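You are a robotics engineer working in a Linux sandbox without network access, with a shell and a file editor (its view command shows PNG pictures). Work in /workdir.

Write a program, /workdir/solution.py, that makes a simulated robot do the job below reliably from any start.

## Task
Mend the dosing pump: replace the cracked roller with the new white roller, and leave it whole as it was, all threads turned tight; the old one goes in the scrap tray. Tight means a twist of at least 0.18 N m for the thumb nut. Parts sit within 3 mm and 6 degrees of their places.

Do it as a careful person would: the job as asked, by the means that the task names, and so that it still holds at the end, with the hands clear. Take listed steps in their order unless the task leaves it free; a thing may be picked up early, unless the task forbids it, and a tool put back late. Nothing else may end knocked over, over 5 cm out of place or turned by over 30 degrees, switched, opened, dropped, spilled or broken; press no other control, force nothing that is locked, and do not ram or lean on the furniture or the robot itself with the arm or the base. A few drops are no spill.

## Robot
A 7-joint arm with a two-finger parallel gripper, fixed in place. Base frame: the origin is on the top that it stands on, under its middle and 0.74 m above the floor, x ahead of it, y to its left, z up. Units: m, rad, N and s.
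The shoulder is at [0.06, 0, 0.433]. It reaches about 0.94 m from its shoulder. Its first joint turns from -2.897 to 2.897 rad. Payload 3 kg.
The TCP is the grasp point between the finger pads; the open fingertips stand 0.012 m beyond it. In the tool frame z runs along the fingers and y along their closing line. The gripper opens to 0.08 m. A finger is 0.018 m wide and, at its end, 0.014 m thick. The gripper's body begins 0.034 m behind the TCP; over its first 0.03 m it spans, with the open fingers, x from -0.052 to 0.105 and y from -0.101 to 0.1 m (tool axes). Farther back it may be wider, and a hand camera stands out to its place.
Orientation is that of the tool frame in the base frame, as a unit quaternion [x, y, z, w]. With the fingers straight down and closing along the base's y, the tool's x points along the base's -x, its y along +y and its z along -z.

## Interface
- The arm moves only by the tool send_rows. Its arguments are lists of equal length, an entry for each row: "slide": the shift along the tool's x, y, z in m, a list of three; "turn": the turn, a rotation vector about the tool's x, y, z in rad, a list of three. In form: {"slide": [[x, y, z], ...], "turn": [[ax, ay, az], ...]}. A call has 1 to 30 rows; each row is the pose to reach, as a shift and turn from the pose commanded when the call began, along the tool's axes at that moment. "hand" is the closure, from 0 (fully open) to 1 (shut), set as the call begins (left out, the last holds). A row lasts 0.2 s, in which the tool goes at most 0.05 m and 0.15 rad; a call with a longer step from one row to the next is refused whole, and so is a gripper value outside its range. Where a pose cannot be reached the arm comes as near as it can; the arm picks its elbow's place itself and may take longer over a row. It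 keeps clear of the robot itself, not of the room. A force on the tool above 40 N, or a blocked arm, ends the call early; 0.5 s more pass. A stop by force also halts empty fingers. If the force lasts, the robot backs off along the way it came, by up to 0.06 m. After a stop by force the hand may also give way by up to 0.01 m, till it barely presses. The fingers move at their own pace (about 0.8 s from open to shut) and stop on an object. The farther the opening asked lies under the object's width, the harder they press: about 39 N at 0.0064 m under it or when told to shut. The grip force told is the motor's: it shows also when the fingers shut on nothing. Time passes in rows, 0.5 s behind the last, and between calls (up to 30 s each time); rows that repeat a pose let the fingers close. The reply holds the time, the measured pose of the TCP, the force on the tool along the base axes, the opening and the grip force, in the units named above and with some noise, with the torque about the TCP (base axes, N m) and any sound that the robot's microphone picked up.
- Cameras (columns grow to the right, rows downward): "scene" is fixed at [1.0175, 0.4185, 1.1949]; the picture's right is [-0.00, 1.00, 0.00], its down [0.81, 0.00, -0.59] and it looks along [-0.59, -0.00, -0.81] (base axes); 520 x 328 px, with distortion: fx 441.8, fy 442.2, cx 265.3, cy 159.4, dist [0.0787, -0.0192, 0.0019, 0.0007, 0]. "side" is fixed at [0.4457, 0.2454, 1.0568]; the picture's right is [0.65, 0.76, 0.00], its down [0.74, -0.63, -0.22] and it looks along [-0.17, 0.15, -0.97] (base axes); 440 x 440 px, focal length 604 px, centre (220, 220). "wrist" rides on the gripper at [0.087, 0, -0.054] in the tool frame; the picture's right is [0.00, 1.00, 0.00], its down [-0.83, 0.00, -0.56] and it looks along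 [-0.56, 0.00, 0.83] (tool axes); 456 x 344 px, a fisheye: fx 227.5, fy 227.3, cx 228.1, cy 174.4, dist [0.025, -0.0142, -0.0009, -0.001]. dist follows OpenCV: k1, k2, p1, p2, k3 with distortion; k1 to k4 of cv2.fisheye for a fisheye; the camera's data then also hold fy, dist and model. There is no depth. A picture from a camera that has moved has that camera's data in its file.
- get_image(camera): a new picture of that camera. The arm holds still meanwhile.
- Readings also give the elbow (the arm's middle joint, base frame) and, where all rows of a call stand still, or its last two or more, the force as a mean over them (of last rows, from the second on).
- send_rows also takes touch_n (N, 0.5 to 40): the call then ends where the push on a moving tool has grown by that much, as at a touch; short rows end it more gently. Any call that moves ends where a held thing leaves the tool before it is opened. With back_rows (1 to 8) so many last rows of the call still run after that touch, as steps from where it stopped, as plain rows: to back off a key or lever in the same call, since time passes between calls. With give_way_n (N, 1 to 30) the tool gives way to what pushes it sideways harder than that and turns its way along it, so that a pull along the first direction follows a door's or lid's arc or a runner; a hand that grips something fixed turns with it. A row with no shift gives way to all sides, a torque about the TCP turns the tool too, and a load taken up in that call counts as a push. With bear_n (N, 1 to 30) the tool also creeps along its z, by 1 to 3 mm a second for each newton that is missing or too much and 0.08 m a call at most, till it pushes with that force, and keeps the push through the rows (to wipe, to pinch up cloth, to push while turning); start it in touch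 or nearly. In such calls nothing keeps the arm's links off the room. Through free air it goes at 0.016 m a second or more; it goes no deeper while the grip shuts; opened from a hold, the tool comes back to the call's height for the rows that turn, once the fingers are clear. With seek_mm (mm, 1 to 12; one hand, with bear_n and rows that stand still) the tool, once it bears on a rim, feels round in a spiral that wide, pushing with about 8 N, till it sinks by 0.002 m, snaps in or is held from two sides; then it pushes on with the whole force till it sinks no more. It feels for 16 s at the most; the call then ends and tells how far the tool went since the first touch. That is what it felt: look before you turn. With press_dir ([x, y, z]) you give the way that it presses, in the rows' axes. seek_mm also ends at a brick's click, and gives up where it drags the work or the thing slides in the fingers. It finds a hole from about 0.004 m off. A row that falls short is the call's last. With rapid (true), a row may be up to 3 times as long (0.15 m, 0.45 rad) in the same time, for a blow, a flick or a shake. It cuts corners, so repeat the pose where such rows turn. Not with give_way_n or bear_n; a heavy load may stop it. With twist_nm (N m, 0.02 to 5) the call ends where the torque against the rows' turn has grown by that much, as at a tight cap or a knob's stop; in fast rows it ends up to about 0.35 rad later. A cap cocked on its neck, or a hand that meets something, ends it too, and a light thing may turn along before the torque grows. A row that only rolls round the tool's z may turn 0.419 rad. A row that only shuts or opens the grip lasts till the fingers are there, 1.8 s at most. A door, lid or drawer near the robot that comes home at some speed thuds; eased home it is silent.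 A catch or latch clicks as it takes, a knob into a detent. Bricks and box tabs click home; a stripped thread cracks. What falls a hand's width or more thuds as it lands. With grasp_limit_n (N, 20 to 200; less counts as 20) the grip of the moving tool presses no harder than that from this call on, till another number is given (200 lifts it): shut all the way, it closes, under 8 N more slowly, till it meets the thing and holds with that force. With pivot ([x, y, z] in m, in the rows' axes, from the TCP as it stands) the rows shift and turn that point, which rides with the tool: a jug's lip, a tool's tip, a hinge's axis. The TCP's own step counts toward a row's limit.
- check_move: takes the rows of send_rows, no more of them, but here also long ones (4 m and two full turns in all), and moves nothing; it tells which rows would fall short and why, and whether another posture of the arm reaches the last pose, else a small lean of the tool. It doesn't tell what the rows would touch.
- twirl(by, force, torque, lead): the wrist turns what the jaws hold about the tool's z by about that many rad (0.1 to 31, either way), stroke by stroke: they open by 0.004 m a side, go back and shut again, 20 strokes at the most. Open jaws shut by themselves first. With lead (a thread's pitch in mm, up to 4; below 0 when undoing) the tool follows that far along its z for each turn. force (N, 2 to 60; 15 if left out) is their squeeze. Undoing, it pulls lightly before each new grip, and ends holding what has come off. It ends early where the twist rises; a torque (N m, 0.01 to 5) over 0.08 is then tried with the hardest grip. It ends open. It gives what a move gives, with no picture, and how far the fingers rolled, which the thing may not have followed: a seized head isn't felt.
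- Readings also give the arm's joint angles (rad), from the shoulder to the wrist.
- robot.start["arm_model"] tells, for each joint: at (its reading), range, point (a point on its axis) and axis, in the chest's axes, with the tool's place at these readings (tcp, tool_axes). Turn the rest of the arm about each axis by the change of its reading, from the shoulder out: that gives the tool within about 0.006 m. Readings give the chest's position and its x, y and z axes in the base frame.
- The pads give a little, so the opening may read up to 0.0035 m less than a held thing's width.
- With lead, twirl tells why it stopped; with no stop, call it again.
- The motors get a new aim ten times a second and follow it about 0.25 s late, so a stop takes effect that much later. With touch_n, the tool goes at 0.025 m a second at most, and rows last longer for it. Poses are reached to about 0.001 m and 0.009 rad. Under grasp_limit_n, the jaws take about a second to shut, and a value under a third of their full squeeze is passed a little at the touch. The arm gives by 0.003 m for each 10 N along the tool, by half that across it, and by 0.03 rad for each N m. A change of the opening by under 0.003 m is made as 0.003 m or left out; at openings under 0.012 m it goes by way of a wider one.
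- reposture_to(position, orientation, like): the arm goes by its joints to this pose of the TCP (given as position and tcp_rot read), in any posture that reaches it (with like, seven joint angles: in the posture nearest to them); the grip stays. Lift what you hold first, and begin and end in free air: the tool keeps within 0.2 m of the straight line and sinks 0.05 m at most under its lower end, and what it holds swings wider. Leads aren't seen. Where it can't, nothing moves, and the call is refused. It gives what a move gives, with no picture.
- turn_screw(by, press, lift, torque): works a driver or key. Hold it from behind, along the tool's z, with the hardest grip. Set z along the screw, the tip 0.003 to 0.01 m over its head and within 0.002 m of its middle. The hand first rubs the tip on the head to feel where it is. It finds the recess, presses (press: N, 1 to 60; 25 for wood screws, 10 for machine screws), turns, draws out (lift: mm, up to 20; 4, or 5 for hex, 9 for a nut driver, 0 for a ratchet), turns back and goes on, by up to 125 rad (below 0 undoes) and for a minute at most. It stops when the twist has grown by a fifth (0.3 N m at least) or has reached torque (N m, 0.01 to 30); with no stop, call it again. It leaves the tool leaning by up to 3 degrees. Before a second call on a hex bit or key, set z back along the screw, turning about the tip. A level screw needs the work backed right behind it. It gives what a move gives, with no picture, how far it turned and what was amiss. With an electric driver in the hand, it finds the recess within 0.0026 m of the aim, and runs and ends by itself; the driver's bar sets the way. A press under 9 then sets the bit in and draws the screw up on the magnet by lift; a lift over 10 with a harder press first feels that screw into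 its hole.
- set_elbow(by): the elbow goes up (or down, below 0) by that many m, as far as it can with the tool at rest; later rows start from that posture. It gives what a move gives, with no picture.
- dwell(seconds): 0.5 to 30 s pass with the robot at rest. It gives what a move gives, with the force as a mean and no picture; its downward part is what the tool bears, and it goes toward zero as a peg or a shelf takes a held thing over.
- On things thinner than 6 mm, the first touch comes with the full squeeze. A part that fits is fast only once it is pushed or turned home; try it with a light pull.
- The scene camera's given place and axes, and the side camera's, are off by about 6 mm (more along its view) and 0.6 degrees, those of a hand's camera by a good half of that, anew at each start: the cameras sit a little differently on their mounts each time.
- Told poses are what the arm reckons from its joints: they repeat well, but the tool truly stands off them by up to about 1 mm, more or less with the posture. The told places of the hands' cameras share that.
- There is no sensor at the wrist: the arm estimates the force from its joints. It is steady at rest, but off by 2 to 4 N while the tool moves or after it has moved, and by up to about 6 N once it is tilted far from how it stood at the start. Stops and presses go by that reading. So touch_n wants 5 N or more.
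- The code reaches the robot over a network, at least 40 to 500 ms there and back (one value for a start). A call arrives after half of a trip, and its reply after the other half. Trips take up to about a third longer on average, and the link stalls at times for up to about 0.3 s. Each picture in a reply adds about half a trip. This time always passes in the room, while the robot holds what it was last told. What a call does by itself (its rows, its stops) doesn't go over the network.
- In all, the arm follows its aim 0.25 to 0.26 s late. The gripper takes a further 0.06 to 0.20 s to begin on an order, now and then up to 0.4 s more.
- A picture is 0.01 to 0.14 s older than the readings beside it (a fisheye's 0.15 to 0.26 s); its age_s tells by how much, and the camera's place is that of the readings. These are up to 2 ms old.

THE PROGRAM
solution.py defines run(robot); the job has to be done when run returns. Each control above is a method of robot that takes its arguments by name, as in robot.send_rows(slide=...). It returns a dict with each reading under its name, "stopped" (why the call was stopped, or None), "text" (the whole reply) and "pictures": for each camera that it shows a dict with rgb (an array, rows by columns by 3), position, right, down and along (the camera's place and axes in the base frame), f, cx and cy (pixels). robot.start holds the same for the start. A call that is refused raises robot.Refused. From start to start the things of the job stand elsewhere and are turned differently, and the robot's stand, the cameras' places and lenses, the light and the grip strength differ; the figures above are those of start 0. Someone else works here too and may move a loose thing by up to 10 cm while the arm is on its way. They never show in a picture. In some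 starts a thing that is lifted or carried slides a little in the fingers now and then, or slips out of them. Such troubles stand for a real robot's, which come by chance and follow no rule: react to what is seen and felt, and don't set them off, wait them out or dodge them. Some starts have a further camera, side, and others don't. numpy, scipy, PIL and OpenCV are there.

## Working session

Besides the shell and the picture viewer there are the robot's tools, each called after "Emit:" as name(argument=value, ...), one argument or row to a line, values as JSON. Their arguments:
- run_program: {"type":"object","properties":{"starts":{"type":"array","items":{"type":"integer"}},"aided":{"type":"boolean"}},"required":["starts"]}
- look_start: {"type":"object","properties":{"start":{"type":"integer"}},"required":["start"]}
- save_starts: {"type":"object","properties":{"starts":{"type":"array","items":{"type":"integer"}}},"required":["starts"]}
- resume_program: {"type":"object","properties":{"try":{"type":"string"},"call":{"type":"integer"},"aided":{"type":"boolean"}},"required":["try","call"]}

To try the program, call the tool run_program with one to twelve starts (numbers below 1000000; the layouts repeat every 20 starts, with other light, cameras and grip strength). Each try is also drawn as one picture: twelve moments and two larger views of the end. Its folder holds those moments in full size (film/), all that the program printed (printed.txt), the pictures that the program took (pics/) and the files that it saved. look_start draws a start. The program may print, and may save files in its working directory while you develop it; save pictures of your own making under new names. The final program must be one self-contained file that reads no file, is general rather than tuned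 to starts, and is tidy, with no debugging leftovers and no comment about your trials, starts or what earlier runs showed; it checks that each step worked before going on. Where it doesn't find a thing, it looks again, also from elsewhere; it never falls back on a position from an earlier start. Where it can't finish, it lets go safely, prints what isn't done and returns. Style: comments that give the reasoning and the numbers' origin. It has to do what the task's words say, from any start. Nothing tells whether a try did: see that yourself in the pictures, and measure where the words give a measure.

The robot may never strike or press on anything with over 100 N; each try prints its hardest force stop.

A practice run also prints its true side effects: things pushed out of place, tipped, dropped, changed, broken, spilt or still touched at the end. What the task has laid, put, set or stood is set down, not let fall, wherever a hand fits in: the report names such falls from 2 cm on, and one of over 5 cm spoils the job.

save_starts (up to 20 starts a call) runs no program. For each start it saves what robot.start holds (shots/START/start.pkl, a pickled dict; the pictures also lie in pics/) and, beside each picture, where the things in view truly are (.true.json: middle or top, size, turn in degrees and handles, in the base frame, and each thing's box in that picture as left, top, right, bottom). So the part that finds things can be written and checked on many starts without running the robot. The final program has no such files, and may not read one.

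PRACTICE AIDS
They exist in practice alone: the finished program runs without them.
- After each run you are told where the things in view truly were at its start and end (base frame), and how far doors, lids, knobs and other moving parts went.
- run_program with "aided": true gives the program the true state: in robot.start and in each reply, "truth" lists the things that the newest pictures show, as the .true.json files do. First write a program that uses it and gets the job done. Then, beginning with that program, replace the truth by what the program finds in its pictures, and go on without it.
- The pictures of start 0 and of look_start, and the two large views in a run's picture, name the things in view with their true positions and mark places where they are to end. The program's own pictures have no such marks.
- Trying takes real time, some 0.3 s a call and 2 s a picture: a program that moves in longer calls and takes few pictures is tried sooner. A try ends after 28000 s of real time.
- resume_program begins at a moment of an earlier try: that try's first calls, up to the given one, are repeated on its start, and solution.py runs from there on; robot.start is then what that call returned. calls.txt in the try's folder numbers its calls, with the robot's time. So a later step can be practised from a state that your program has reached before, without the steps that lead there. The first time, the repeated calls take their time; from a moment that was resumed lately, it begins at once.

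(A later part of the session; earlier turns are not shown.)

View /workdir/v/scene0.png

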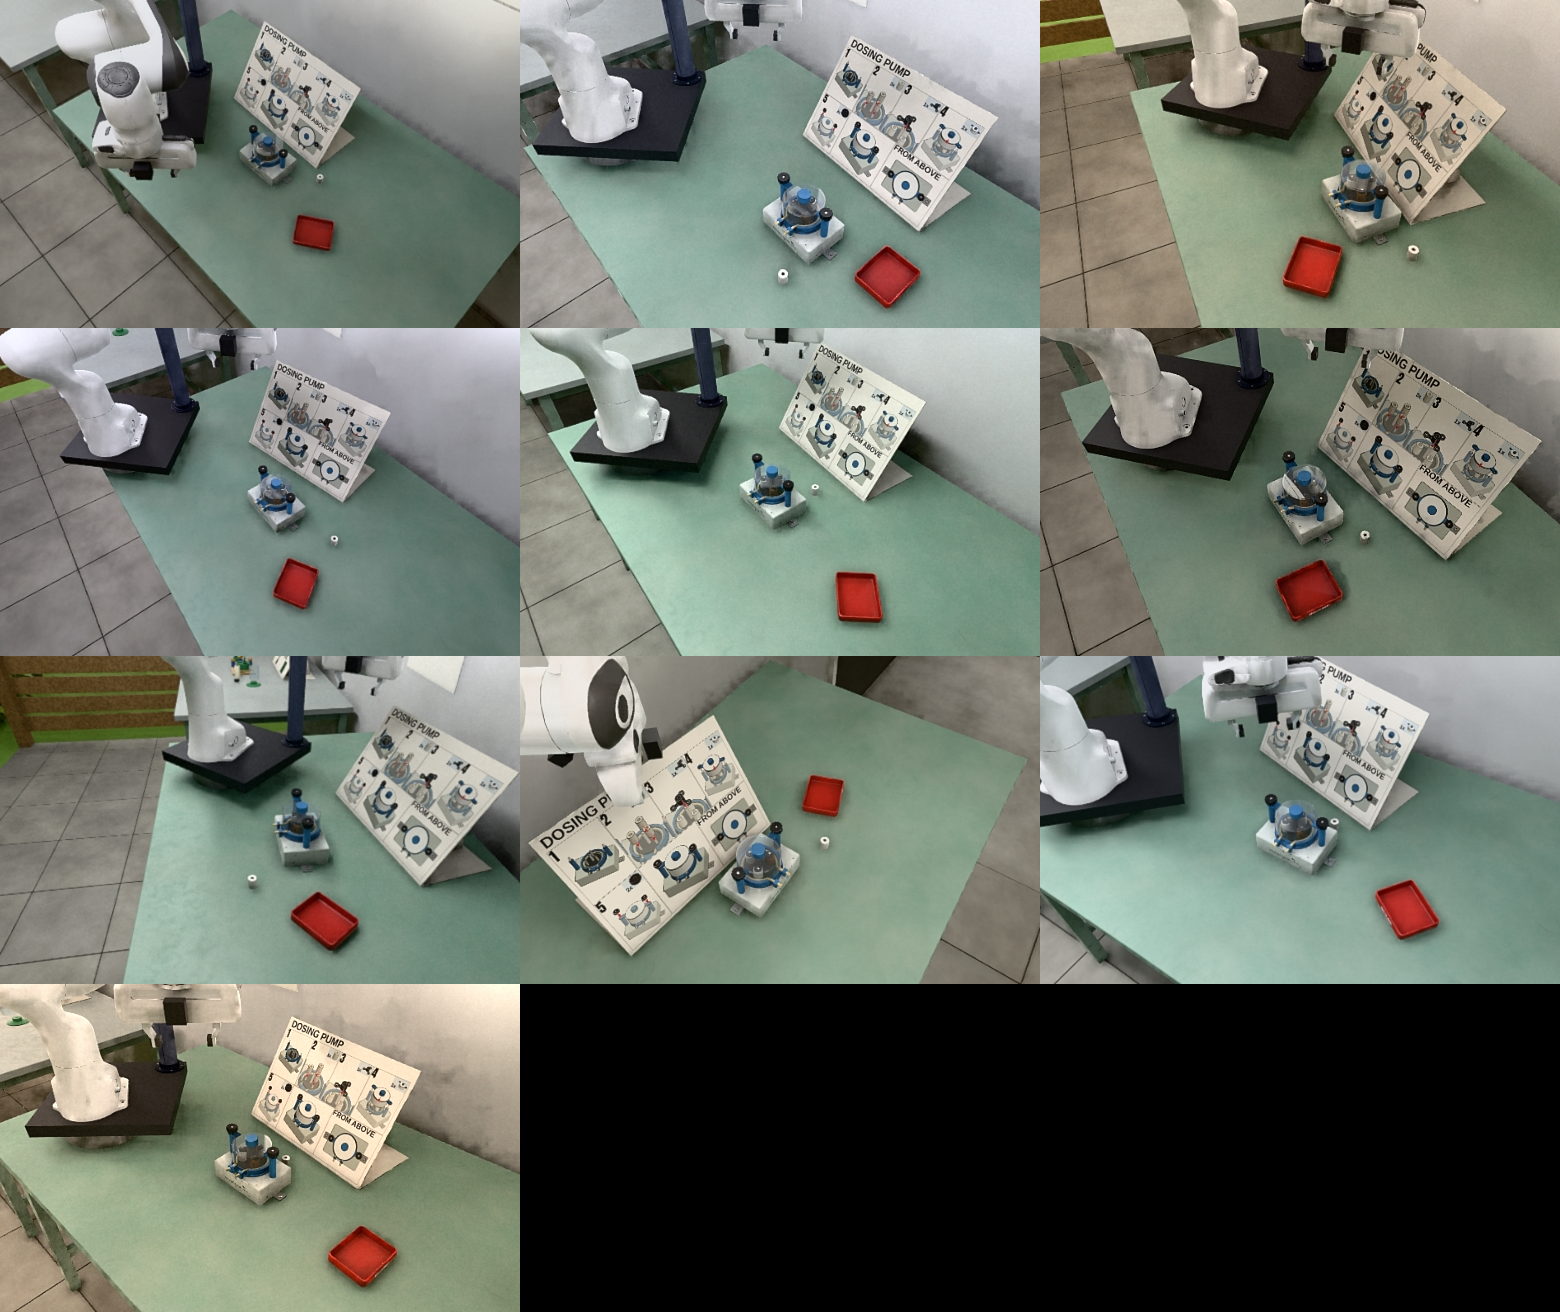

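View /workdir/v/scene1.png

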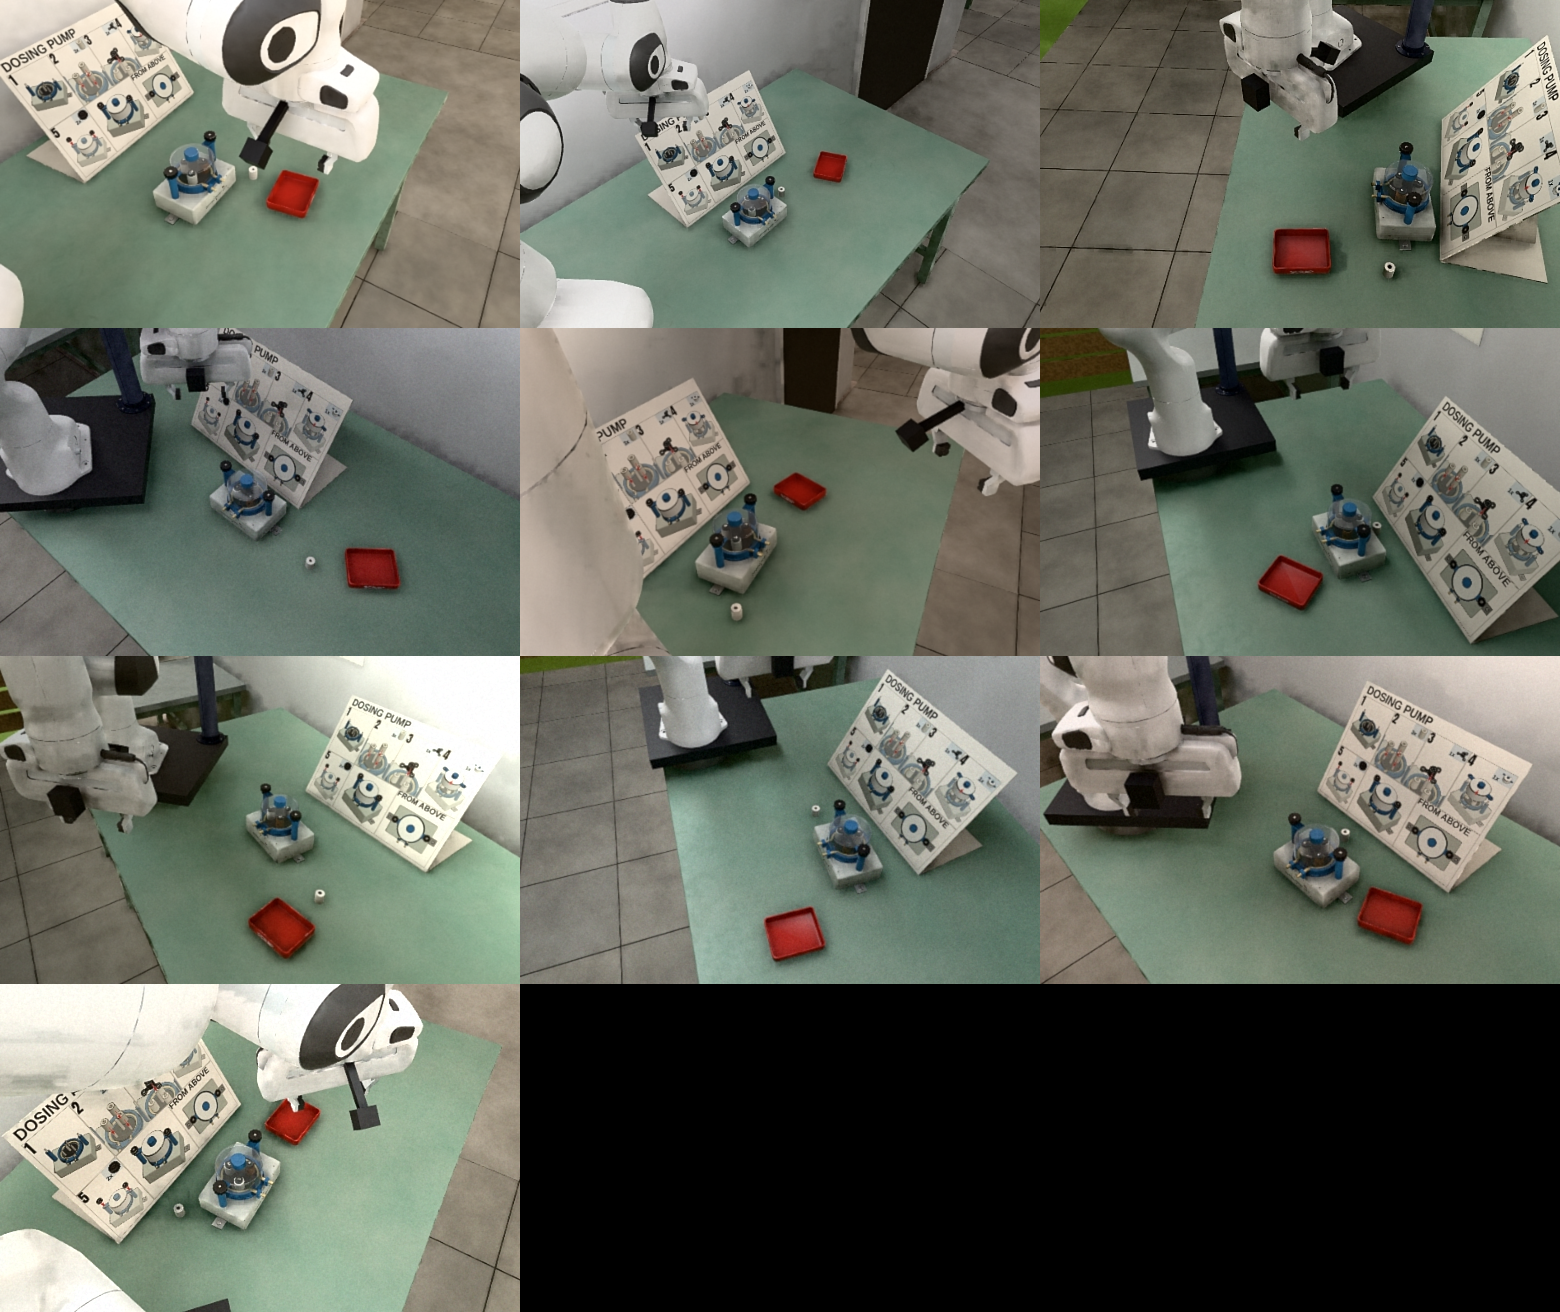

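View /workdir/v/side0.png

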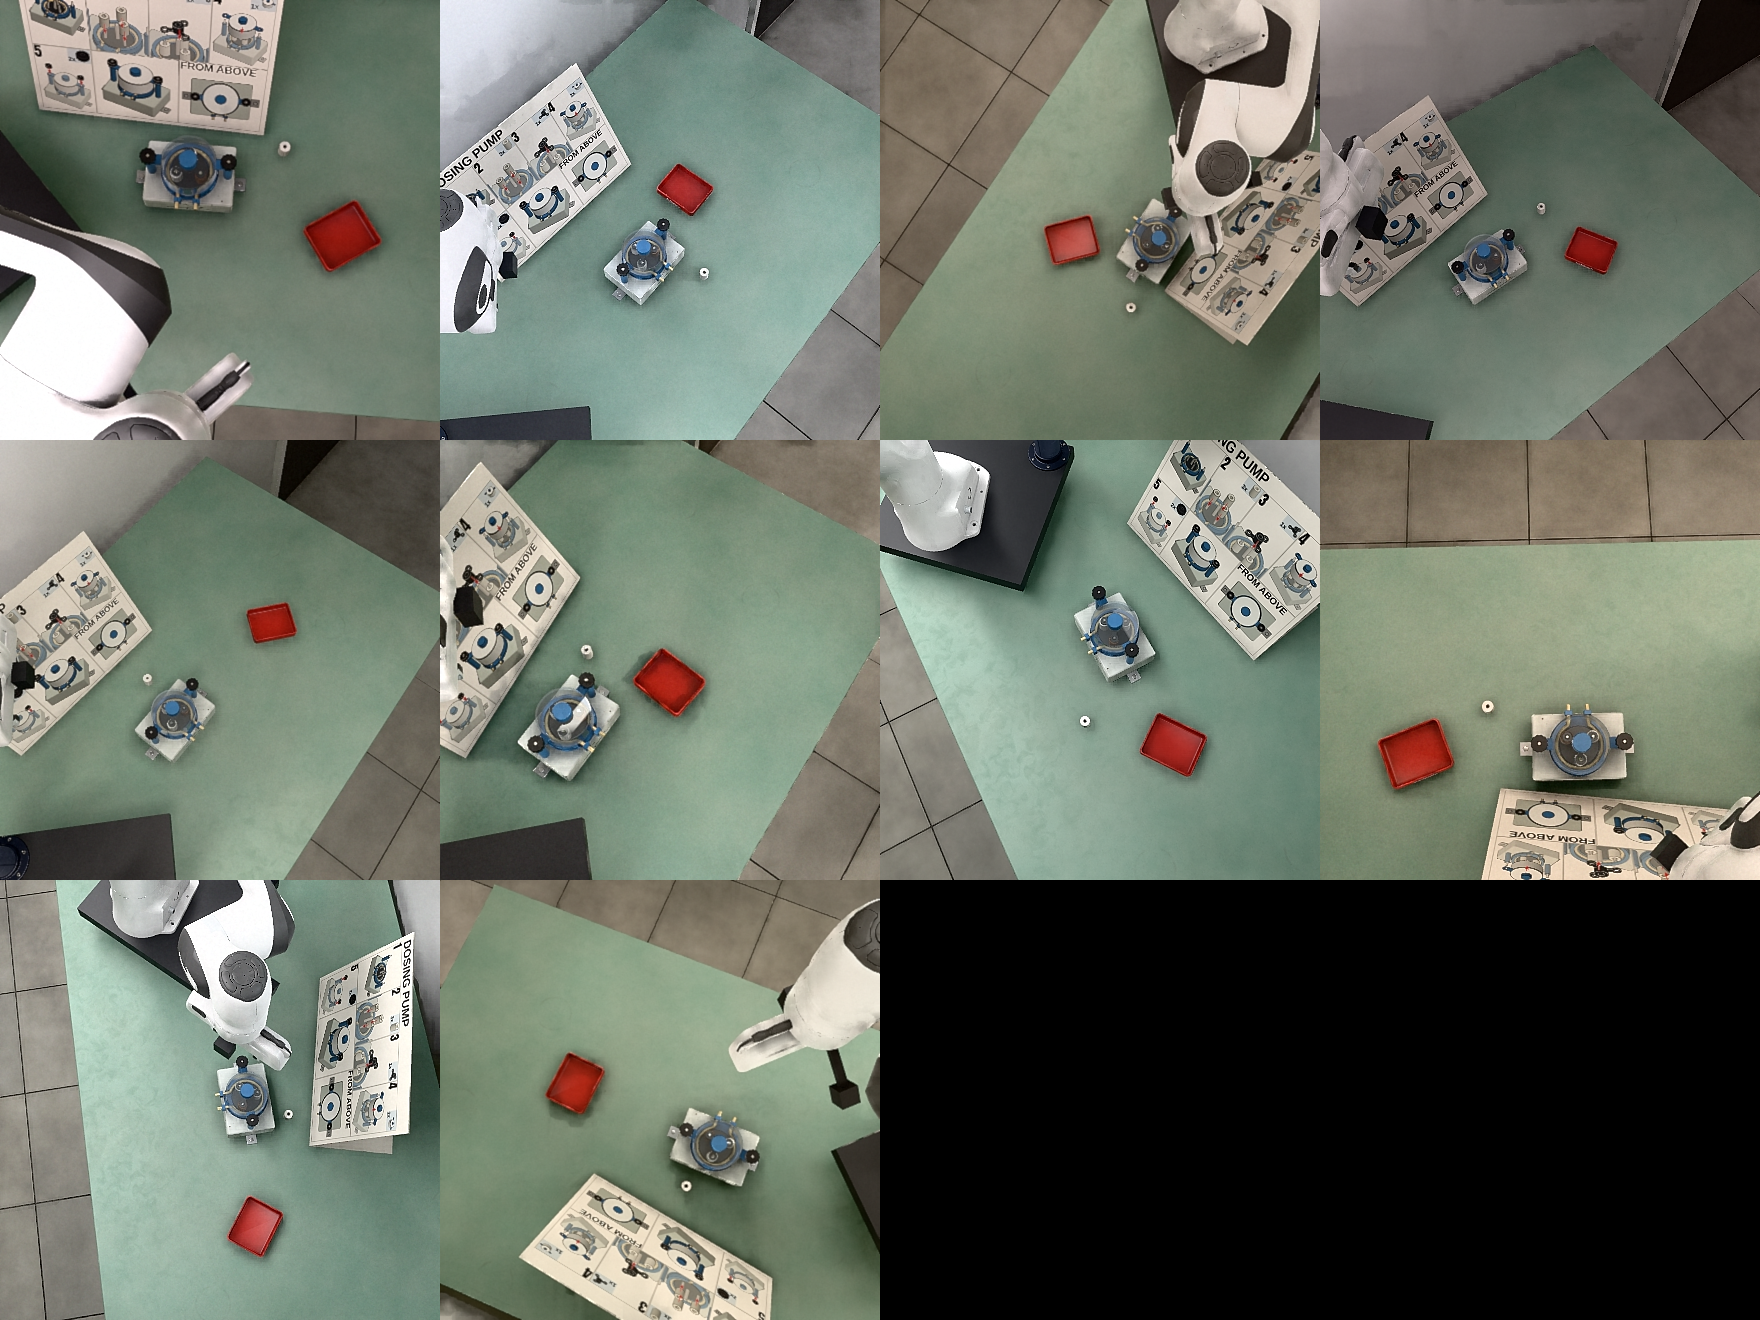

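View /workdir/v/side1.png

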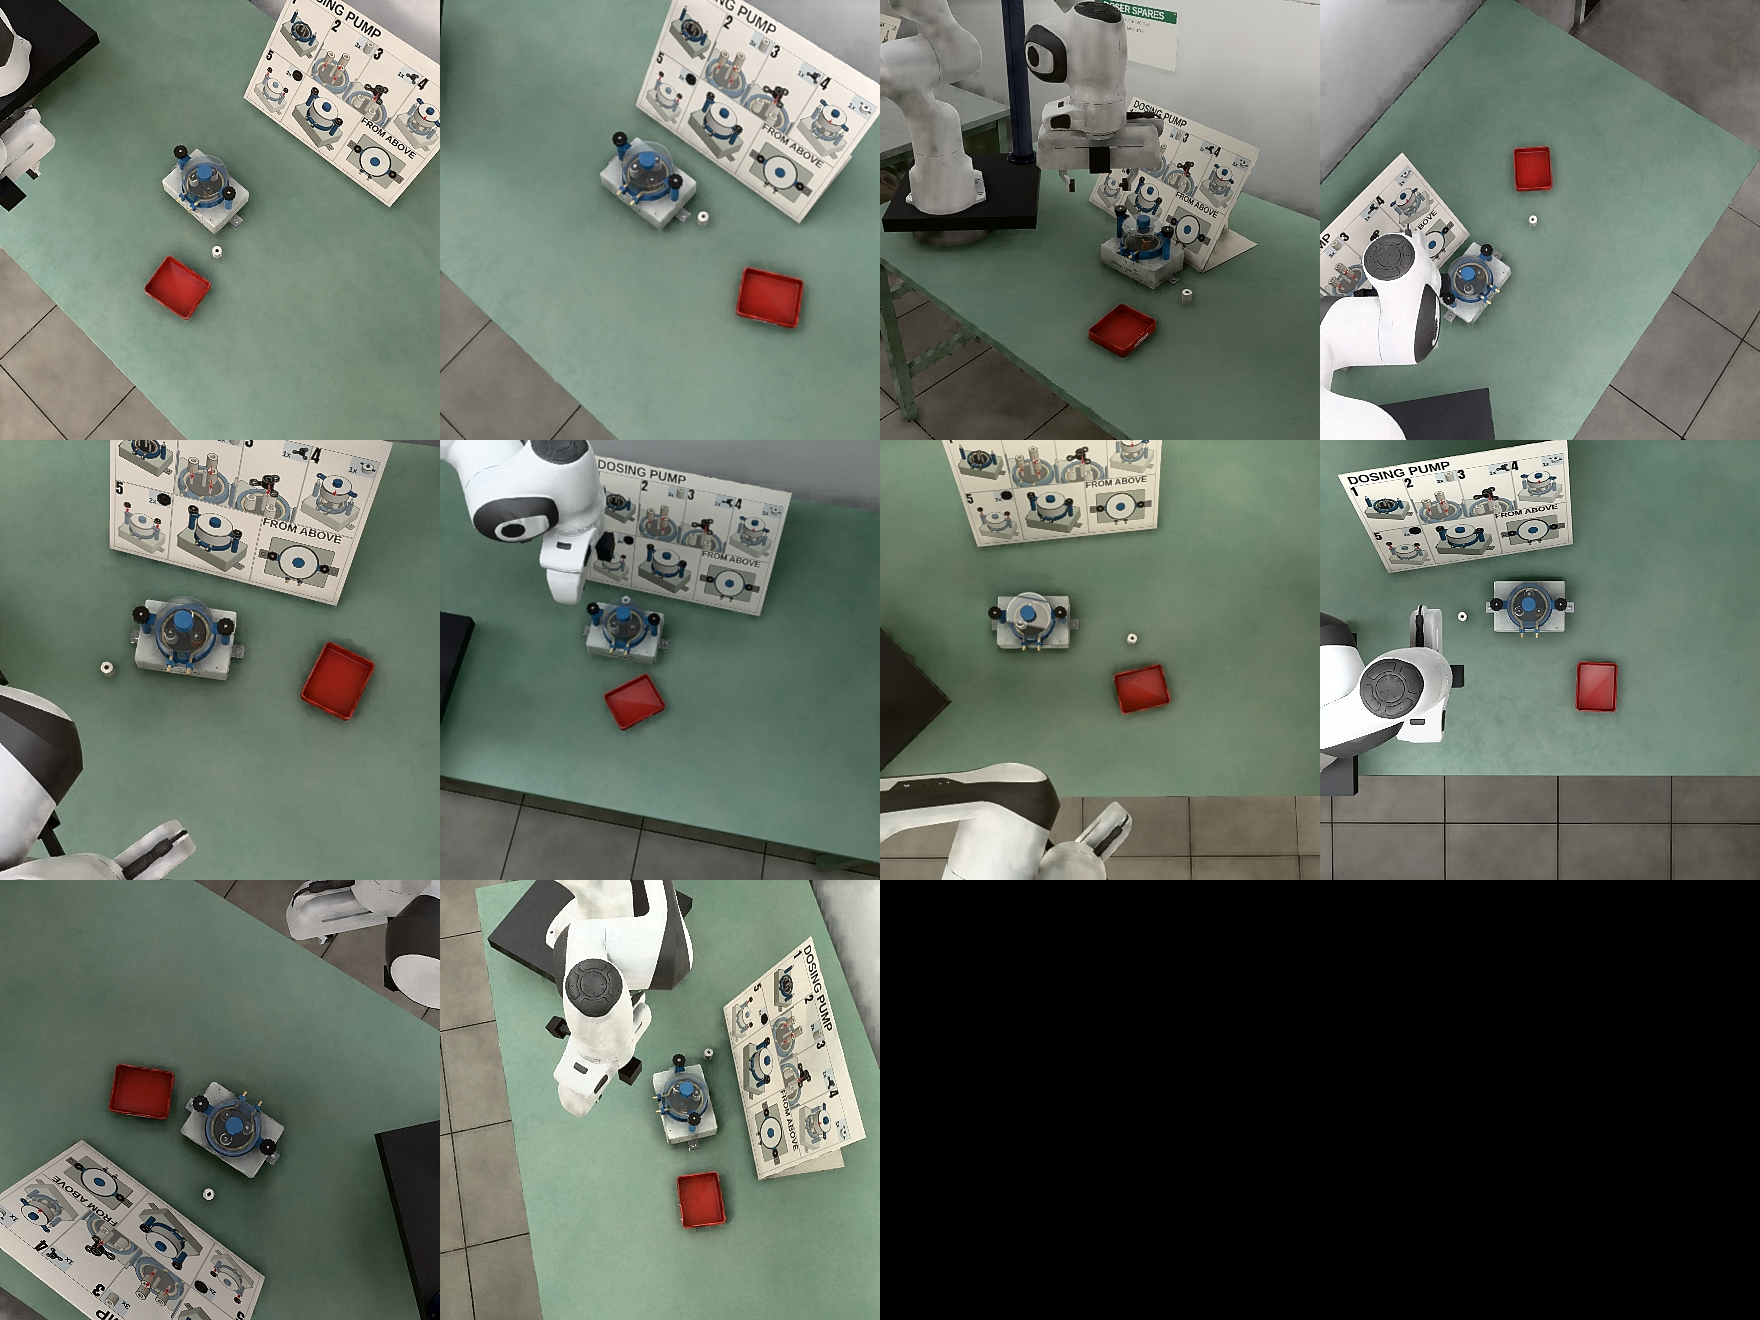

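```bash
cd /workdir; mkdir -p dev; cat > dev/base.py <<'EOF'
import numpy as np, cv2, pickle
from scipy.spatial.transform import Rotation as Rot

def down(psi, tilt=0.0):
    R = Rot.from_euler('z', psi).as_matrix() @ np.diag([-1.0, 1, -1])
    return R @ Rot.from_euler('y', tilt).as_matrix()

class Arm:
    def __init__(s, robot):
        s.r = robot; s.n = 0
        s.take(robot.start)
    def take(s, rep, say=None):
        s.rep = rep
        if 'position' in rep:
            s.p = np.array(rep['position']); s.R = Rot.from_quat(rep['tcp_rot']).as_matrix()
        if say is not None:
            print('---', say); print('\n'.join(l for l in rep['text'].split('\n') if not l.startswith(('chest','elbow'))), '| pics', list(rep.get('pictures', {})))
        return rep
    def rows(s, p, R, step=0.04, ang=0.14):
        d = s.R.T @ (np.array(p) - s.p); w = Rot.from_matrix(s.R.T @ R).as_rotvec()
        n = int(max(1, np.ceil(np.linalg.norm(d) / step), np.ceil(np.linalg.norm(w) / ang)))
        return d, w, n
    def go(s, p, R=None, step=0.04, say=None, hold=0, **kw):
        R = s.R if R is None else R
        while True:
            d, w, n = s.rows(p, R, step)
            m = min(n, 30 - hold)
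            f = list(np.arange(1, m + 1) / n) + [m / n] * hold
            rep = s.take(s.r.send_rows(slide=[(d * k).tolist() for k in f], turn=[(w * k).tolist() for k in f], **kw), say)
            if m == n or rep['stopped']: return rep
    def hand(s, w, say=None, **kw):
        return s.take(s.r.send_rows(slide=[[0,0,0]], turn=[[0,0,0]], hand=float(np.clip(1 - w / 0.08, 0, 1)), **kw), say)
    def pic(s, name, cam='wrist'):
        rep = s.r.get_image(camera=cam)
        pic = dict(rep['pictures'][cam]); pic['tcp'] = s.p; pic['R'] = s.R; pic['truth'] = rep.get('truth')
        pickle.dump(pic, open(f'{name}.pkl', 'wb'))
        return rep
EOF
cat dev/base.py > solution.py; cat >> solution.py <<'EOF'

def run(robot):
    a = Arm(robot)
    T = robot.start['truth']; print(T)
    T = T['things'] if isinstance(T, dict) else T
    c = [t for t in T if t['name'] == 'pump cover'][0]
    C = np.array(c['centre']); C[2] = 0; yaw = np.radians(c['yaw'])
    u = np.array([np.cos(yaw), np.sin(yaw), 0]); v = np.array([-u[1], u[0], 0]); z = np.array([0, 0, 1.])
    psi = yaw + np.pi / 2
    def cam(pos, R): return pos - R @ np.array([0.087, 0, -0.054])
    a.go(C - 0.05 * v + 0.33 * z, down(psi), say='over'); r = a.pic('a0'); print({k: v for k, v in r.items() if k != 'pictures'})
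    a.go(C + 0.20 * z, down(psi), say='over'); a.pic('a1')
    a.go(C + 0.15 * z, down(psi), say='over'); a.pic('a2')
    R = down(psi, 0.55)
    a.go(cam(C + 0.26 * z, R), R, say='top'); a.pic('a3')
    a.go(C + 0.066 * u + 0.15 * z, down(psi), say='nut'); a.pic('a4')
    R = down(psi, -0.5)
    a.go(C + 0.066 * u - 0.08 * v + 0.17 * z, R, say='nut'); a.pic('a5')
    a.go(C + 0.066 * u - 0.02 * v + 0.16 * z, R, say='nut'); a.pic('a6')
    a.go(C + 0.0 * u - 0.05 * v + 0.16 * z, R, say='nut'); a.pic('a7')
    R = down(psi, -0.4)
    for i, (du, dv, h) in enumerate([(0.05, 0.07, 0.2), (-0.1, 0.07, 0.2), (-0.2, 0.07, 0.2), (-0.2, 0.14, 0.28), (-0.1, 0.14, 0.28), (0.0, 0.14, 0.28), (0.08, 0.14, 0.28)]):
        a.go(C + du * u + dv * v + h * z, R, say='leaf'); a.pic(f'l{i}')
    a.go(C - 0.05 * v + 0.33 * z, down(psi), say='over')
EOF
```

```text
(no output)
```

Emit:
run_program(
  starts=[0],
  aided=true,
)

```text
start 0: the program ran to its end; ended at 26 s after 31 calls; force stops 0; side effects: none; picture: runs/002_start0/film.png
truly, at the start (base frame, m): white roller middle [0.156, 0.438, 0.073], turned 45.0 degrees; white roller middle [0.167, 0.398, 0.073], turned 45.0 degrees; white roller middle [0.24, 0.587, 0.013], turned 134.0 degrees; roller spider middle [0.169, 0.425, 0.095], turned 45.0 degrees; pump cover middle [0.173, 0.421, 0.098], turned 45.0 degrees; thumb nut middle [0.127, 0.374, 0.119], turned 45.0 degrees; thumb nut middle [0.22, 0.467, 0.119], turned 45.0 degrees; cracked roller middle [0.197, 0.427, 0.073], turned 45.0 degrees; scrap tray top [0.427, 0.557, 0.004], turned -102.0 degrees
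truly, at the end (base frame, m): white roller middle [0.156, 0.438, 0.073], turned 45.0 degrees; white roller middle [0.167, 0.398, 0.073], turned 45.0 degrees; white roller middle [0.24, 0.587, 0.013], turned 134.0 degrees; roller spider middle [0.169, 0.425, 0.095], turned 45.0 degrees; pump cover middle [0.173, 0.421, 0.098], turned 45.0 degrees; thumb nut middle [0.127, 0.374, 0.119], turned 45.0 degrees; thumb nut middle [0.22, 0.467, 0.119], turned 45.0 degrees; cracked roller middle [0.197, 0.427, 0.073], turned 45.0 degrees; scrap tray top [0.427, 0.557, 0.004], turned -102.0 degrees; pump leaflet middle [-0.027, 0.507, 0.133], turned 43.0 degrees; scrap tray middle [0.427, 0.557, 0.011], turned -102.0 degrees
_rot: [0.905, -0.377, -0.183, -0.071]
ft_force: [0.8, -1.4, -0.7]
torque: [0.03, 0.16, -0.33]
grip_width: 0.0801
grasp_force: 0.1
joint angles: [0.595, 0.401, 0.733, 2.443, 0.394, 0.23, -1.466]
joints allow a turn about the tool's z of: [4.014, -3.316] | pics []
--- leaf
t: 16.8
position: [0.0535, 0.3983, 0.199]
tcp_rot: [0.905, -0.374, -0.185, -0.08]
ft_force: [0.8, 0.4, -1.6]
torque: [-0.03, 0.38, -0.27]
grip_width: 0.0801
grasp_force: 0.1
joint angles: [0.227, 0.354, 1.335, 2.831, 0.672, -0.072, -1.536]
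joints allow a turn about the tool's z of: [4.189, -3.665] | pics []
--- leaf
t: 18.2
position: [-0.0182, 0.3289, 0.2006]
tcp_rot: [0.906, -0.374, -0.183, -0.077]
ft_force: [1.9, -0.7, -0.1]
torque: [0.19, 0.34, -0.14]
grip_width: 0.0801
grasp_force: 0.1
joint angles: [0.215, 0.424, 1.595, 3.019, 0.752, -0.29, -1.384]
joints allow a turn about the tool's z of: [4.014, -2.269] | pics []
--- leaf
t: 19.9
position: [-0.0673, 0.379, 0.2793]
tcp_rot: [0.906, -0.374, -0.182, -0.074]
ft_force: [1.2, -1.1, -0.9]
torque: [0.11, 0.39, -0.02]
grip_width: 0.0801
grasp_force: 0.0
joint angles: [-0.75, 0.246, 2.674, 2.906, 0.538, 0.113, -0.967]
joints allow a turn about the tool's z of: [3.142, -4.014] | pics []
--- leaf
t: 21.4
position: [0.0038, 0.4498, 0.2807]
tcp_rot: [0.904, -0.376, -0.186, -0.078]
ft_force: [-0.9, -1.5, -1.4]
torque: [0.21, 0.37, -0.43]
grip_width: 0.0801
grasp_force: 0.0
joint angles: [-0.525, 0.126, 2.232, 2.704, 0.658, 0.237, -1.279]
joints allow a turn about the tool's z of: [3.491, -3.665] | pics []
--- leaf
t: 22.7
position: [0.0742, 0.5199, 0.2789]
tcp_rot: [0.905, -0.376, -0.185, -0.073]
ft_force: [-1.3, -1.3, -0.2]
torque: [0.2, 0.0, -0.11]
grip_width: 0.0801
grasp_force: 0.1
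joint angles: [-0.621, -0.195, 2.152, 2.417, 0.988, 0.545, -1.637]
joints allow a turn about the tool's z of: [2.967, -2.094] | pics []
--- leaf
t: 23.9
position: [0.1299, 0.5767, 0.2796]
tcp_rot: [0.906, -0.375, -0.181, -0.075]
ft_force: [-0.5, -0.8, -1.6]
torque: [0.17, 0.33, -0.16]
grip_width: 0.0801
grasp_force: 0.1
joint angles: [-0.817, -0.421, 2.194, 2.182, 1.075, 0.747, -1.733]
joints allow a turn about the tool's z of: [1.047, -1.92] | pics []
--- over
t: 26.4
position: [0.2094, 0.385, 0.3303]
tcp_rot: [0.924, -0.382, 0.001, -0.004]
ft_force: [0.3, 0.7, -1.5]
torque: [-0.15, 0.17, 0.01]
grip_width: 0.0801
grasp_force: 0.1
joint angles: [-0.988, 0.435, 2.166, 2.618, -0.492, 0.833, -0.791]
joints allow a turn about the tool's z of: [3.142, -3.316] | pics []
```

```bash
cd /workdir; ls -R runs/002_start0 | head -80; head -c 9000 runs/002_start0/printed.txt; cat runs/002_start0/calls.txt | cut -c1-200 | head
```

```text
runs/002_start0:
a0.pkl
a1.pkl
a2.pkl
a3.pkl
a4.pkl
a5.pkl
a6.pkl
a7.pkl
calls.txt
film
film.png
l0.pkl
l1.pkl
l2.pkl
l3.pkl
l4.pkl
l5.pkl
l6.pkl
pics
printed.txt
solution.py

runs/002_start0/film:
00_0s.png
01_0s.png
02_6s.png
03_6s.png
04_11s.png
05_11s.png
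06_17s.png
07_17s.png
08_23s.png
09_23s.png
10_26s.png
11_26s.png

runs/002_start0/pics:
000_scene.json
000_scene.png
000_side.json
000_side.png
000_wrist.json
000_wrist.png
002_wrist.json
002_wrist.png
005_wrist.json
005_wrist.png
007_wrist.json
007_wrist.png
009_wrist.json
009_wrist.png
011_wrist.json
011_wrist.png
014_wrist.json
014_wrist.png
016_wrist.json
016_wrist.png
018_wrist.json
018_wrist.png
020_wrist.json
020_wrist.png
023_wrist.json
023_wrist.png
025_wrist.json
025_wrist.png
027_wrist.json
027_wrist.png
029_wrist.json
029_wrist.png
032_wrist.json
032_wrist.png
034_wrist.json
034_wrist.png
[{'name': 'white roller', 'centre': [0.156, 0.438, 0.073], 'size': [0.02, 0.02, 0.026], 'yaw': 45.0, 'tilt': 0, 'foot_top_z': [0.06, 0.086]}, {'name': 'white roller', 'centre': [0.167, 0.398, 0.073], 'size': [0.02, 0.02, 0.026], 'yaw': 45.0, 'tilt': 0, 'foot_top_z': [0.06, 0.086]}, {'name': 'white roller', 'centre': [0.24, 0.587, 0.013], 'size': [0.02, 0.02, 0.026], 'yaw': 134.0, 'tilt': 0, 'foot_top_z': [0.0, 0.026]}, {'name': 'roller spider', 'centre': [0.169, 0.425, 0.095], 'size': [0.057, 0.052, 0.018], 'yaw': 45.0, 'tilt': 0, 'foot_top_z': [0.086, 0.104]}, {'name': 'pump cover', 'centre': [0.173, 0.421, 0.098], 'size': [0.154, 0.094, 0.058], 'yaw': 45.0, 'tilt': 0, 'foot_top_z': [0.069, 0.127]}, {'name': 'thumb nut', 'centre': [0.127, 0.374, 0.119], 'size': [0.027, 0.027, 0.016], 'yaw': 45.0, 'tilt': 0, 'foot_top_z': [0.111, 0.127]}, {'name': 'thumb nut', 'centre': [0.22, 0.467, 0.119], 'size': [0.027, 0.027, 0.016], 'yaw': 45.0, 'tilt': 0, 'foot_top_z': [0.111, 0.127]}, {'name': 'cracked roller', 'centre': [0.197, 0.427, 0.073], 'size': [0.02, 0.02, 0.026], 'yaw': 45.0, 'tilt': 0, 'foot_top_z': [0.06, 0.086]}, {'name': 'scrap tray', 'top': [0.427, 0.557, 0.004], 'size':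 [0.098, 0.078], 'yaw': -102.0}]
--- over
t: 4.0
position: [0.2077, 0.3857, 0.3302]
tcp_rot: [0.924, -0.382, 0.001, 0.0]
ft_force: [1.9, -0.2, -1.1]
torque: [-0.11, 0.32, -0.31]
grip_width: 0.0801
grasp_force: 0.0
joint angles: [1.023, -0.255, 0.187, 2.635, 0.065, 0.757, -1.201]
joints allow a turn about the tool's z of: [3.665, -2.618] | pics []
{'stopped': None, 'text': 'taken', 'taken': '', 'truth': [{'name': 'white roller', 'centre': [0.156, 0.438, 0.073], 'size': [0.02, 0.02, 0.026], 'yaw': 45.0, 'tilt': 0, 'foot_top_z': [0.06, 0.086]}, {'name': 'white roller', 'centre': [0.167, 0.398, 0.073], 'size': [0.02, 0.02, 0.026], 'yaw': 45.0, 'tilt': 0, 'foot_top_z': [0.06, 0.086]}, {'name': 'white roller', 'centre': [0.24, 0.587, 0.013], 'size': [0.02, 0.02, 0.026], 'yaw': 134.0, 'tilt': 0, 'foot_top_z': [0.0, 0.026]}, {'name': 'roller spider', 'centre': [0.169, 0.425, 0.095], 'size': [0.057, 0.052, 0.018], 'yaw': 45.0, 'tilt': 0, 'foot_top_z': [0.086, 0.104]}, {'name': 'pump cover', 'centre': [0.173, 0.421, 0.098], 'size': [0.154, 0.094, 0.058], 'yaw': 45.0, 'tilt': 0, 'foot_top_z': [0.069, 0.127]}, {'name': 'thumb nut', 'centre': [0.127, 0.374, 0.119], 'size': [0.027, 0.027, 0.016], 'yaw': 45.0, 'tilt': 0, 'foot_top_z': [0.111, 0.127]}, {'name': 'thumb nut', 'centre': [0.22, 0.467, 0.119], 'size': [0.027, 0.027, 0.016], 'yaw': 45.0, 'tilt': 0, 'foot_top_z': [0.111, 0.127]}, {'name': 'cracked roller', 'centre': [0.197, 0.427, 0.073], 'size': [0.02, 0.02, 0.026], 'yaw': 45.0, 'tilt': 0, 'foot_top_z': [0.06, 0.086]}, {'name': 'scrap tray', 'top': [0.427, 0.557, 0.004], 'size': [0.098, 0.078], 'yaw': -102.0}, {'name': 'pump leaflet', 'centre': [-0.027, 0.507, 0.133], 'size': [0.42, 0.193, 0.265], 'yaw': 43.0, 'tilt': 0, 'foot_top_z': [0.0, 0.265]}, {'name': 'scrap tray', 'centre':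 [0.427, 0.557, 0.011], 'size': [0.11, 0.09, 0.022], 'yaw': -102.0, 'tilt': 0, 'foot_top_z': [0.0, 0.022]}]}
--- over
t: 5.6
position: [0.1727, 0.4213, 0.2]
tcp_rot: [0.923, -0.384, 0.001, 0.0]
ft_force: [1.0, -0.2, -0.5]
torque: [-0.02, 0.1, 0.0]
grip_width: 0.0801
grasp_force: 0.2
joint angles: [1.045, 0.155, 0.246, 2.609, -0.105, 0.382, -0.967]
joints allow a turn about the tool's z of: [3.142, -3.316] | pics []
--- over
t: 6.7
position: [0.1732, 0.4211, 0.15]
tcp_rot: [0.924, -0.383, 0.0, -0.001]
ft_force: [0.7, -1.0, 0.2]
torque: [0.11, -0.01, -0.01]
grip_width: 0.0801
grasp_force: 0.0
joint angles: [1.115, 0.312, 0.155, 2.585, -0.195, 0.251, -0.902]
joints allow a turn about the tool's z of: [3.665, -3.316] | pics []
--- top
t: 8.3
position: [0.1406, 0.4532, 0.1695]
tcp_rot: [0.891, -0.365, 0.248, 0.104]
ft_force: [1.4, 0.2, 0.2]
torque: [-0.17, -0.07, -0.13]
grip_width: 0.0801
grasp_force: 0.0
joint angles: [1.508, 0.415, 0.005, 2.241, -0.503, 0.932, -0.456]
joints allow a turn about the tool's z of: [2.793, -3.316] | pics []
--- nut
t: 9.8
position: [0.2196, 0.467, 0.1495]
tcp_rot: [0.923, -0.384, 0.003, 0.001]
ft_force: [0.7, -1.1, -0.7]
torque: [0.01, 0.12, 0.01]
grip_width: 0.0801
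grasp_force: 0.1
joint angles: [1.101, 0.408, 0.12, 2.395, -0.157, 0.347, -0.995]
joints allow a turn about the tool's z of: [3.84, -3.316] | pics []
--- nut
t: 11.4
position: [0.2765, 0.4111, 0.1702]
tcp_rot: [0.895, -0.368, -0.231, -0.096]
ft_force: [-0.6, 0.1, -1.3]
torque: [0.1, 0.16, -0.16]
grip_width: 0.0801
grasp_force: 0.0
joint angles: [0.021, 0.513, 0.922, 2.536, 0.417, 0.255, -1.897]
joints allow a turn about the tool's z of: [4.363, -2.793] | pics []
--- nut
t: 12.6
position: [0.2345, 0.4542, 0.1591]
tcp_rot: [0.894, -0.374, -0.227, -0.096]
ft_force: [2.0, -1.2, -0.3]
torque: [0.2, 0.3, -0.12]
grip_width: 0.0801
grasp_force: 0.1
joint angles: [0.22, 0.572, 0.862, 2.492, 0.41, 0.161, -1.777]
joints allow a turn about the tool's z of: [4.363, -2.967] | pics []
--- nut
t: 13.7
position: [0.2084, 0.3847, 0.1608]
tcp_rot: [0.895, -0.37, -0.229, -0.095]
ft_force: [0.1, -0.7, -0.2]
torque: [0.07, 0.11, -0.4]
grip_width: 0.0801
grasp_force: 0.0
joint angles: [-0.044, 0.539, 1.065, 2.717, 0.438, 0.066, -1.861]
joints allow a turn about the tool's z of: [4.538, -2.967] | pics []
--- leaf
t: 15.3
position: [0.1585, 0.5072, 0.1993]
tcp_rot: [0.905, -0.377, -0.183, -0.071]
ft_force: [0.8, -1.4, -0.7]
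torque: [0.03, 0.16, -0.33]
grip_width: 0.0801
grasp_force: 0.1
joint angles: [0.595, 0.401, 0.733, 2.443, 0.394, 0.23, -1.466]
joints allow a turn about the tool's z of: [4.014, -3.316] | pics []
--- leaf
t: 16.8
position: [0.0535, 0.3983, 0.199]
tcp_rot: [0.905, -0.374, -0.185, -0.08]
ft_force: [0.8, 0.4, -1.6]
torque: [-0.03, 0.38, -0.27]
grip_width: 0.0801
grasp_force: 0.1
joint angles: [0.227, 0.354, 1.335, 2.831, 0.672, -0.072, -1.536]
joints allow a turn about the tool's z of: [4.189, -3.665] | pics []
--- leaf
t: 18.2
position: [-0.0182, 0.3289, 0.2006]
tcp_rot: [0.906, -0.374, -0.183, -0.077]
ft_force: [1.9, -0.7, -0.1]
torque: [0.19, 0.34, -0.14]
grip_width: 0.0801
grasp_force: 0.1
joint angles: [0.215, 0.424, 1.595, 3.019, 0.752, -0.29, -1.384]
joints allow a turn about the tool's z of: [4.014, -2.269] | pics []
--- leaf
t: 19.9
position: [-0.0673, 0.379, 0.2793]
tcp_rot: [0.906, -0.374, -0.182, -0.074]
ft_force: [1.2, -1.1, -0.9]
torque: [0.11, 0.39, -0.02]
grip_width: 0.0801
grasp_force: 0.0
joint angles: [-0.75, 0.246, 2.674, 2.906, 0.538, 0.113, -0.967]
joints allow a turn about the tool's z of: [3.142, -4.014] | pics []
--- leaf
t: 21.4
position: [0.0038, 0.4498, 0.2807]
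tcp_rot: [0.904, -0.376, -0.186, -0.078]
ft_force: [-0.9, -1.5, -1.4]
torque: [0.21, 0.37, -0.43]
grip_width: 0.0801
grasp_force: 0.0
joint angles: [-0.525, 0.126, 2.232, 2.704, 0.658, 0.237, -1.279]
joints allow a turn about the tool's z of: [3.491, -3.665] | pics []
--- leaf
t: 22.7
position: [0.0742, 0.5199, 0.2789]
tcp_rot: [0.905, -0.376, -0.185, -0.073]
ft_force: [-1.3, -1.3, -0.2]
torque: [0.2, 0.0, -0.11]
grip_width: 0.0801
grasp_force: 0.1
joint angles: [-0.621, -0.195, 2.152, 2.417, 0.988, 0.545, -1.637]
joints allow a turn about the tool's z of: [2.967, -2.094] | pics []
--- leaf
t: 23.9
position: [0.1299, 0.5767, 0.2796]
tcp_rot: [0.906, -0.375, -0.181, -0.075]
ft_force: [-0.5, -0.8, -1.6]
torque: [0.17, 0.33, -0.16]
grip_width: 0.0801
grasp_force: 0.1
joint angles: [-0.817, -0.421, 2.194, 2.182, 1.075, 0.747, -1.733]
joints allow a turn about the tool's z of: [1.047, -1.92] | pics []
--- over
t: 26.4
position: [0.2094, 0.385, 0.3303]
tcp_rot: [0.924, -0.382, 0.001, -0.004]
ft_force: [0.3, 0.7, -1.5]
torque: [-0.15, 0.17, 0.01]
grip_width: 0.0801
grasp_force: 0.1
joint angles: [-0.988, 0.435, 2.166, 2.618, -0.492, 0.833, -0.791]
joints allow a turn about the tool's z of: [3.142, -3.316] | pics []
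1 4.0 s send_rows
2 4.1 s get_image
3 5.6 s send_rows
4 5.7 s get_image
5 6.7 s send_rows
6 6.8 s get_image
7 8.3 s send_rows
8 8.4 s get_image
9 9.8 s send_rows
10 9.9 s get_image
```

View /workdir/runs/002_start0/film.png

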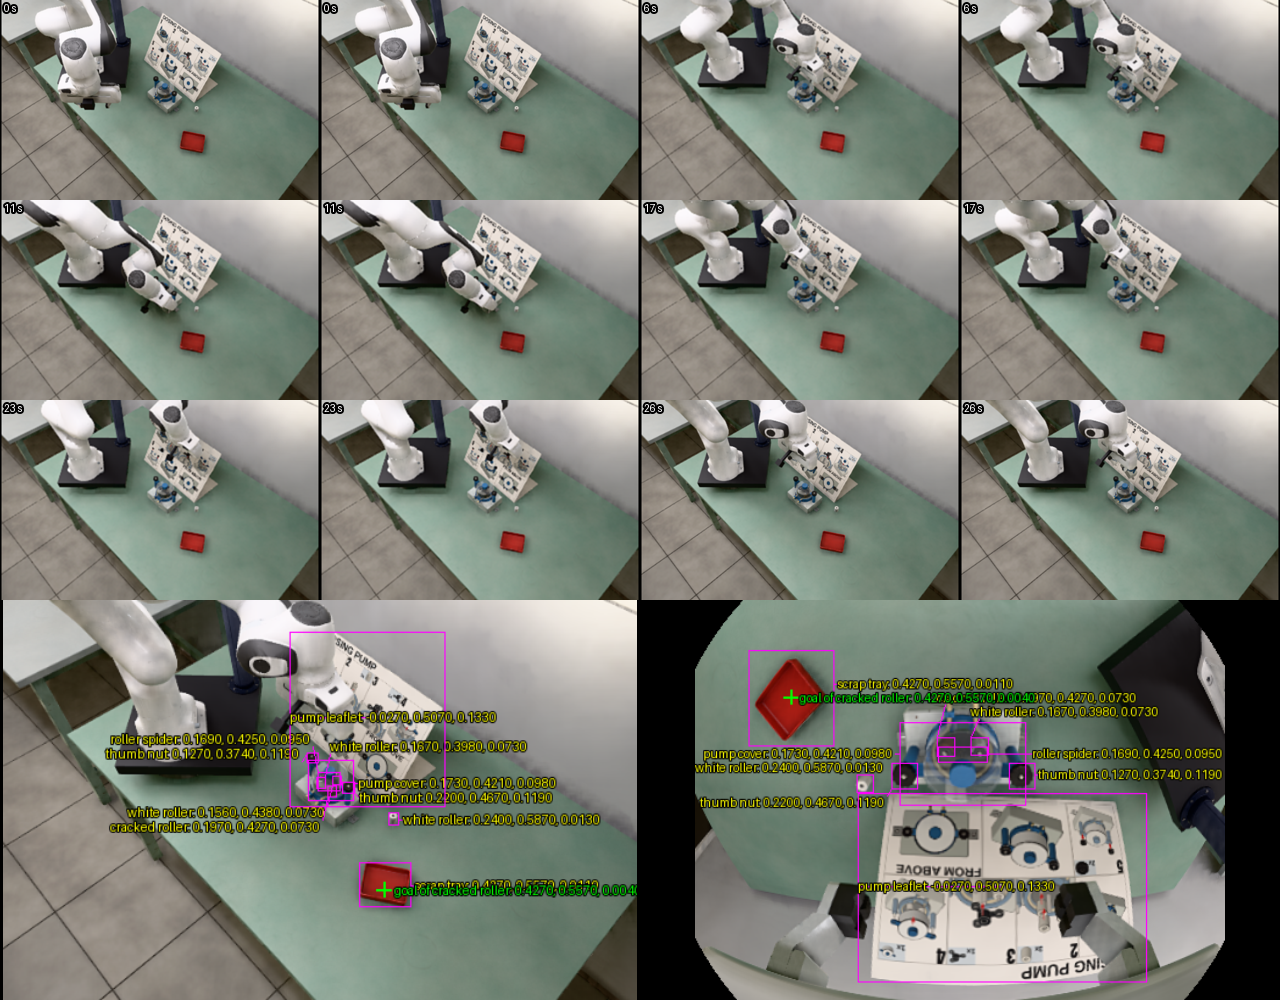

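```bash
cd /workdir; cat > dev/mont.py <<'EOF'
import sys, pickle, numpy as np, cv2
# usage: mont.py out scale cols [crop=x0,y0,x1,y1] files...
out, sc, cols = sys.argv[1], float(sys.argv[2]), int(sys.argv[3]); fs = sys.argv[4:]
crop = None
if fs[0].startswith('crop='): crop = [int(x) for x in fs[0][5:].split(',')]; fs = fs[1:]
ims = []
for f in fs:
    im = pickle.load(open(f, 'rb'))['rgb'][:, :, ::-1] if f.endswith('pkl') else cv2.imread(f)
    if im.shape[:2] == (344, 456): im = im[::-1, ::-1]
    if crop: im = im[crop[1]:crop[3], crop[0]:crop[2]]
    im = cv2.resize(np.ascontiguousarray(im), None, fx=sc, fy=sc, interpolation=cv2.INTER_CUBIC)
    cv2.putText(im, '/'.join(f.replace('/pics','').split('/')[-2:])[:-4], (4, 14), 0, 0.45, (0, 255, 255), 1)
    ims.append(im)
h = max(i.shape[0] for i in ims); w = max(i.shape[1] for i in ims)
ims = [np.pad(i, ((0, h - i.shape[0]), (0, w - i.shape[1]), (0, 0))) for i in ims]
while len(ims) % cols: ims.append(np.zeros_like(ims[0]))
cv2.imwrite(out, np.vstack([np.hstack(ims[i:i + cols]) for i in range(0, len(ims), cols)]))
EOF
R=runs/002_start0; python dev/mont.py v/m1.png 2 2 $R/a{1,2,3,4}.pkl;  python dev/mont.py v/m2.png 2 2 $R/a{5,6,7}.pkl $R/l0.pkl; python dev/mont.py v/m3.png 2 2 $R/l{2,3,4,6}.pkl
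```

```text
(no output)
```

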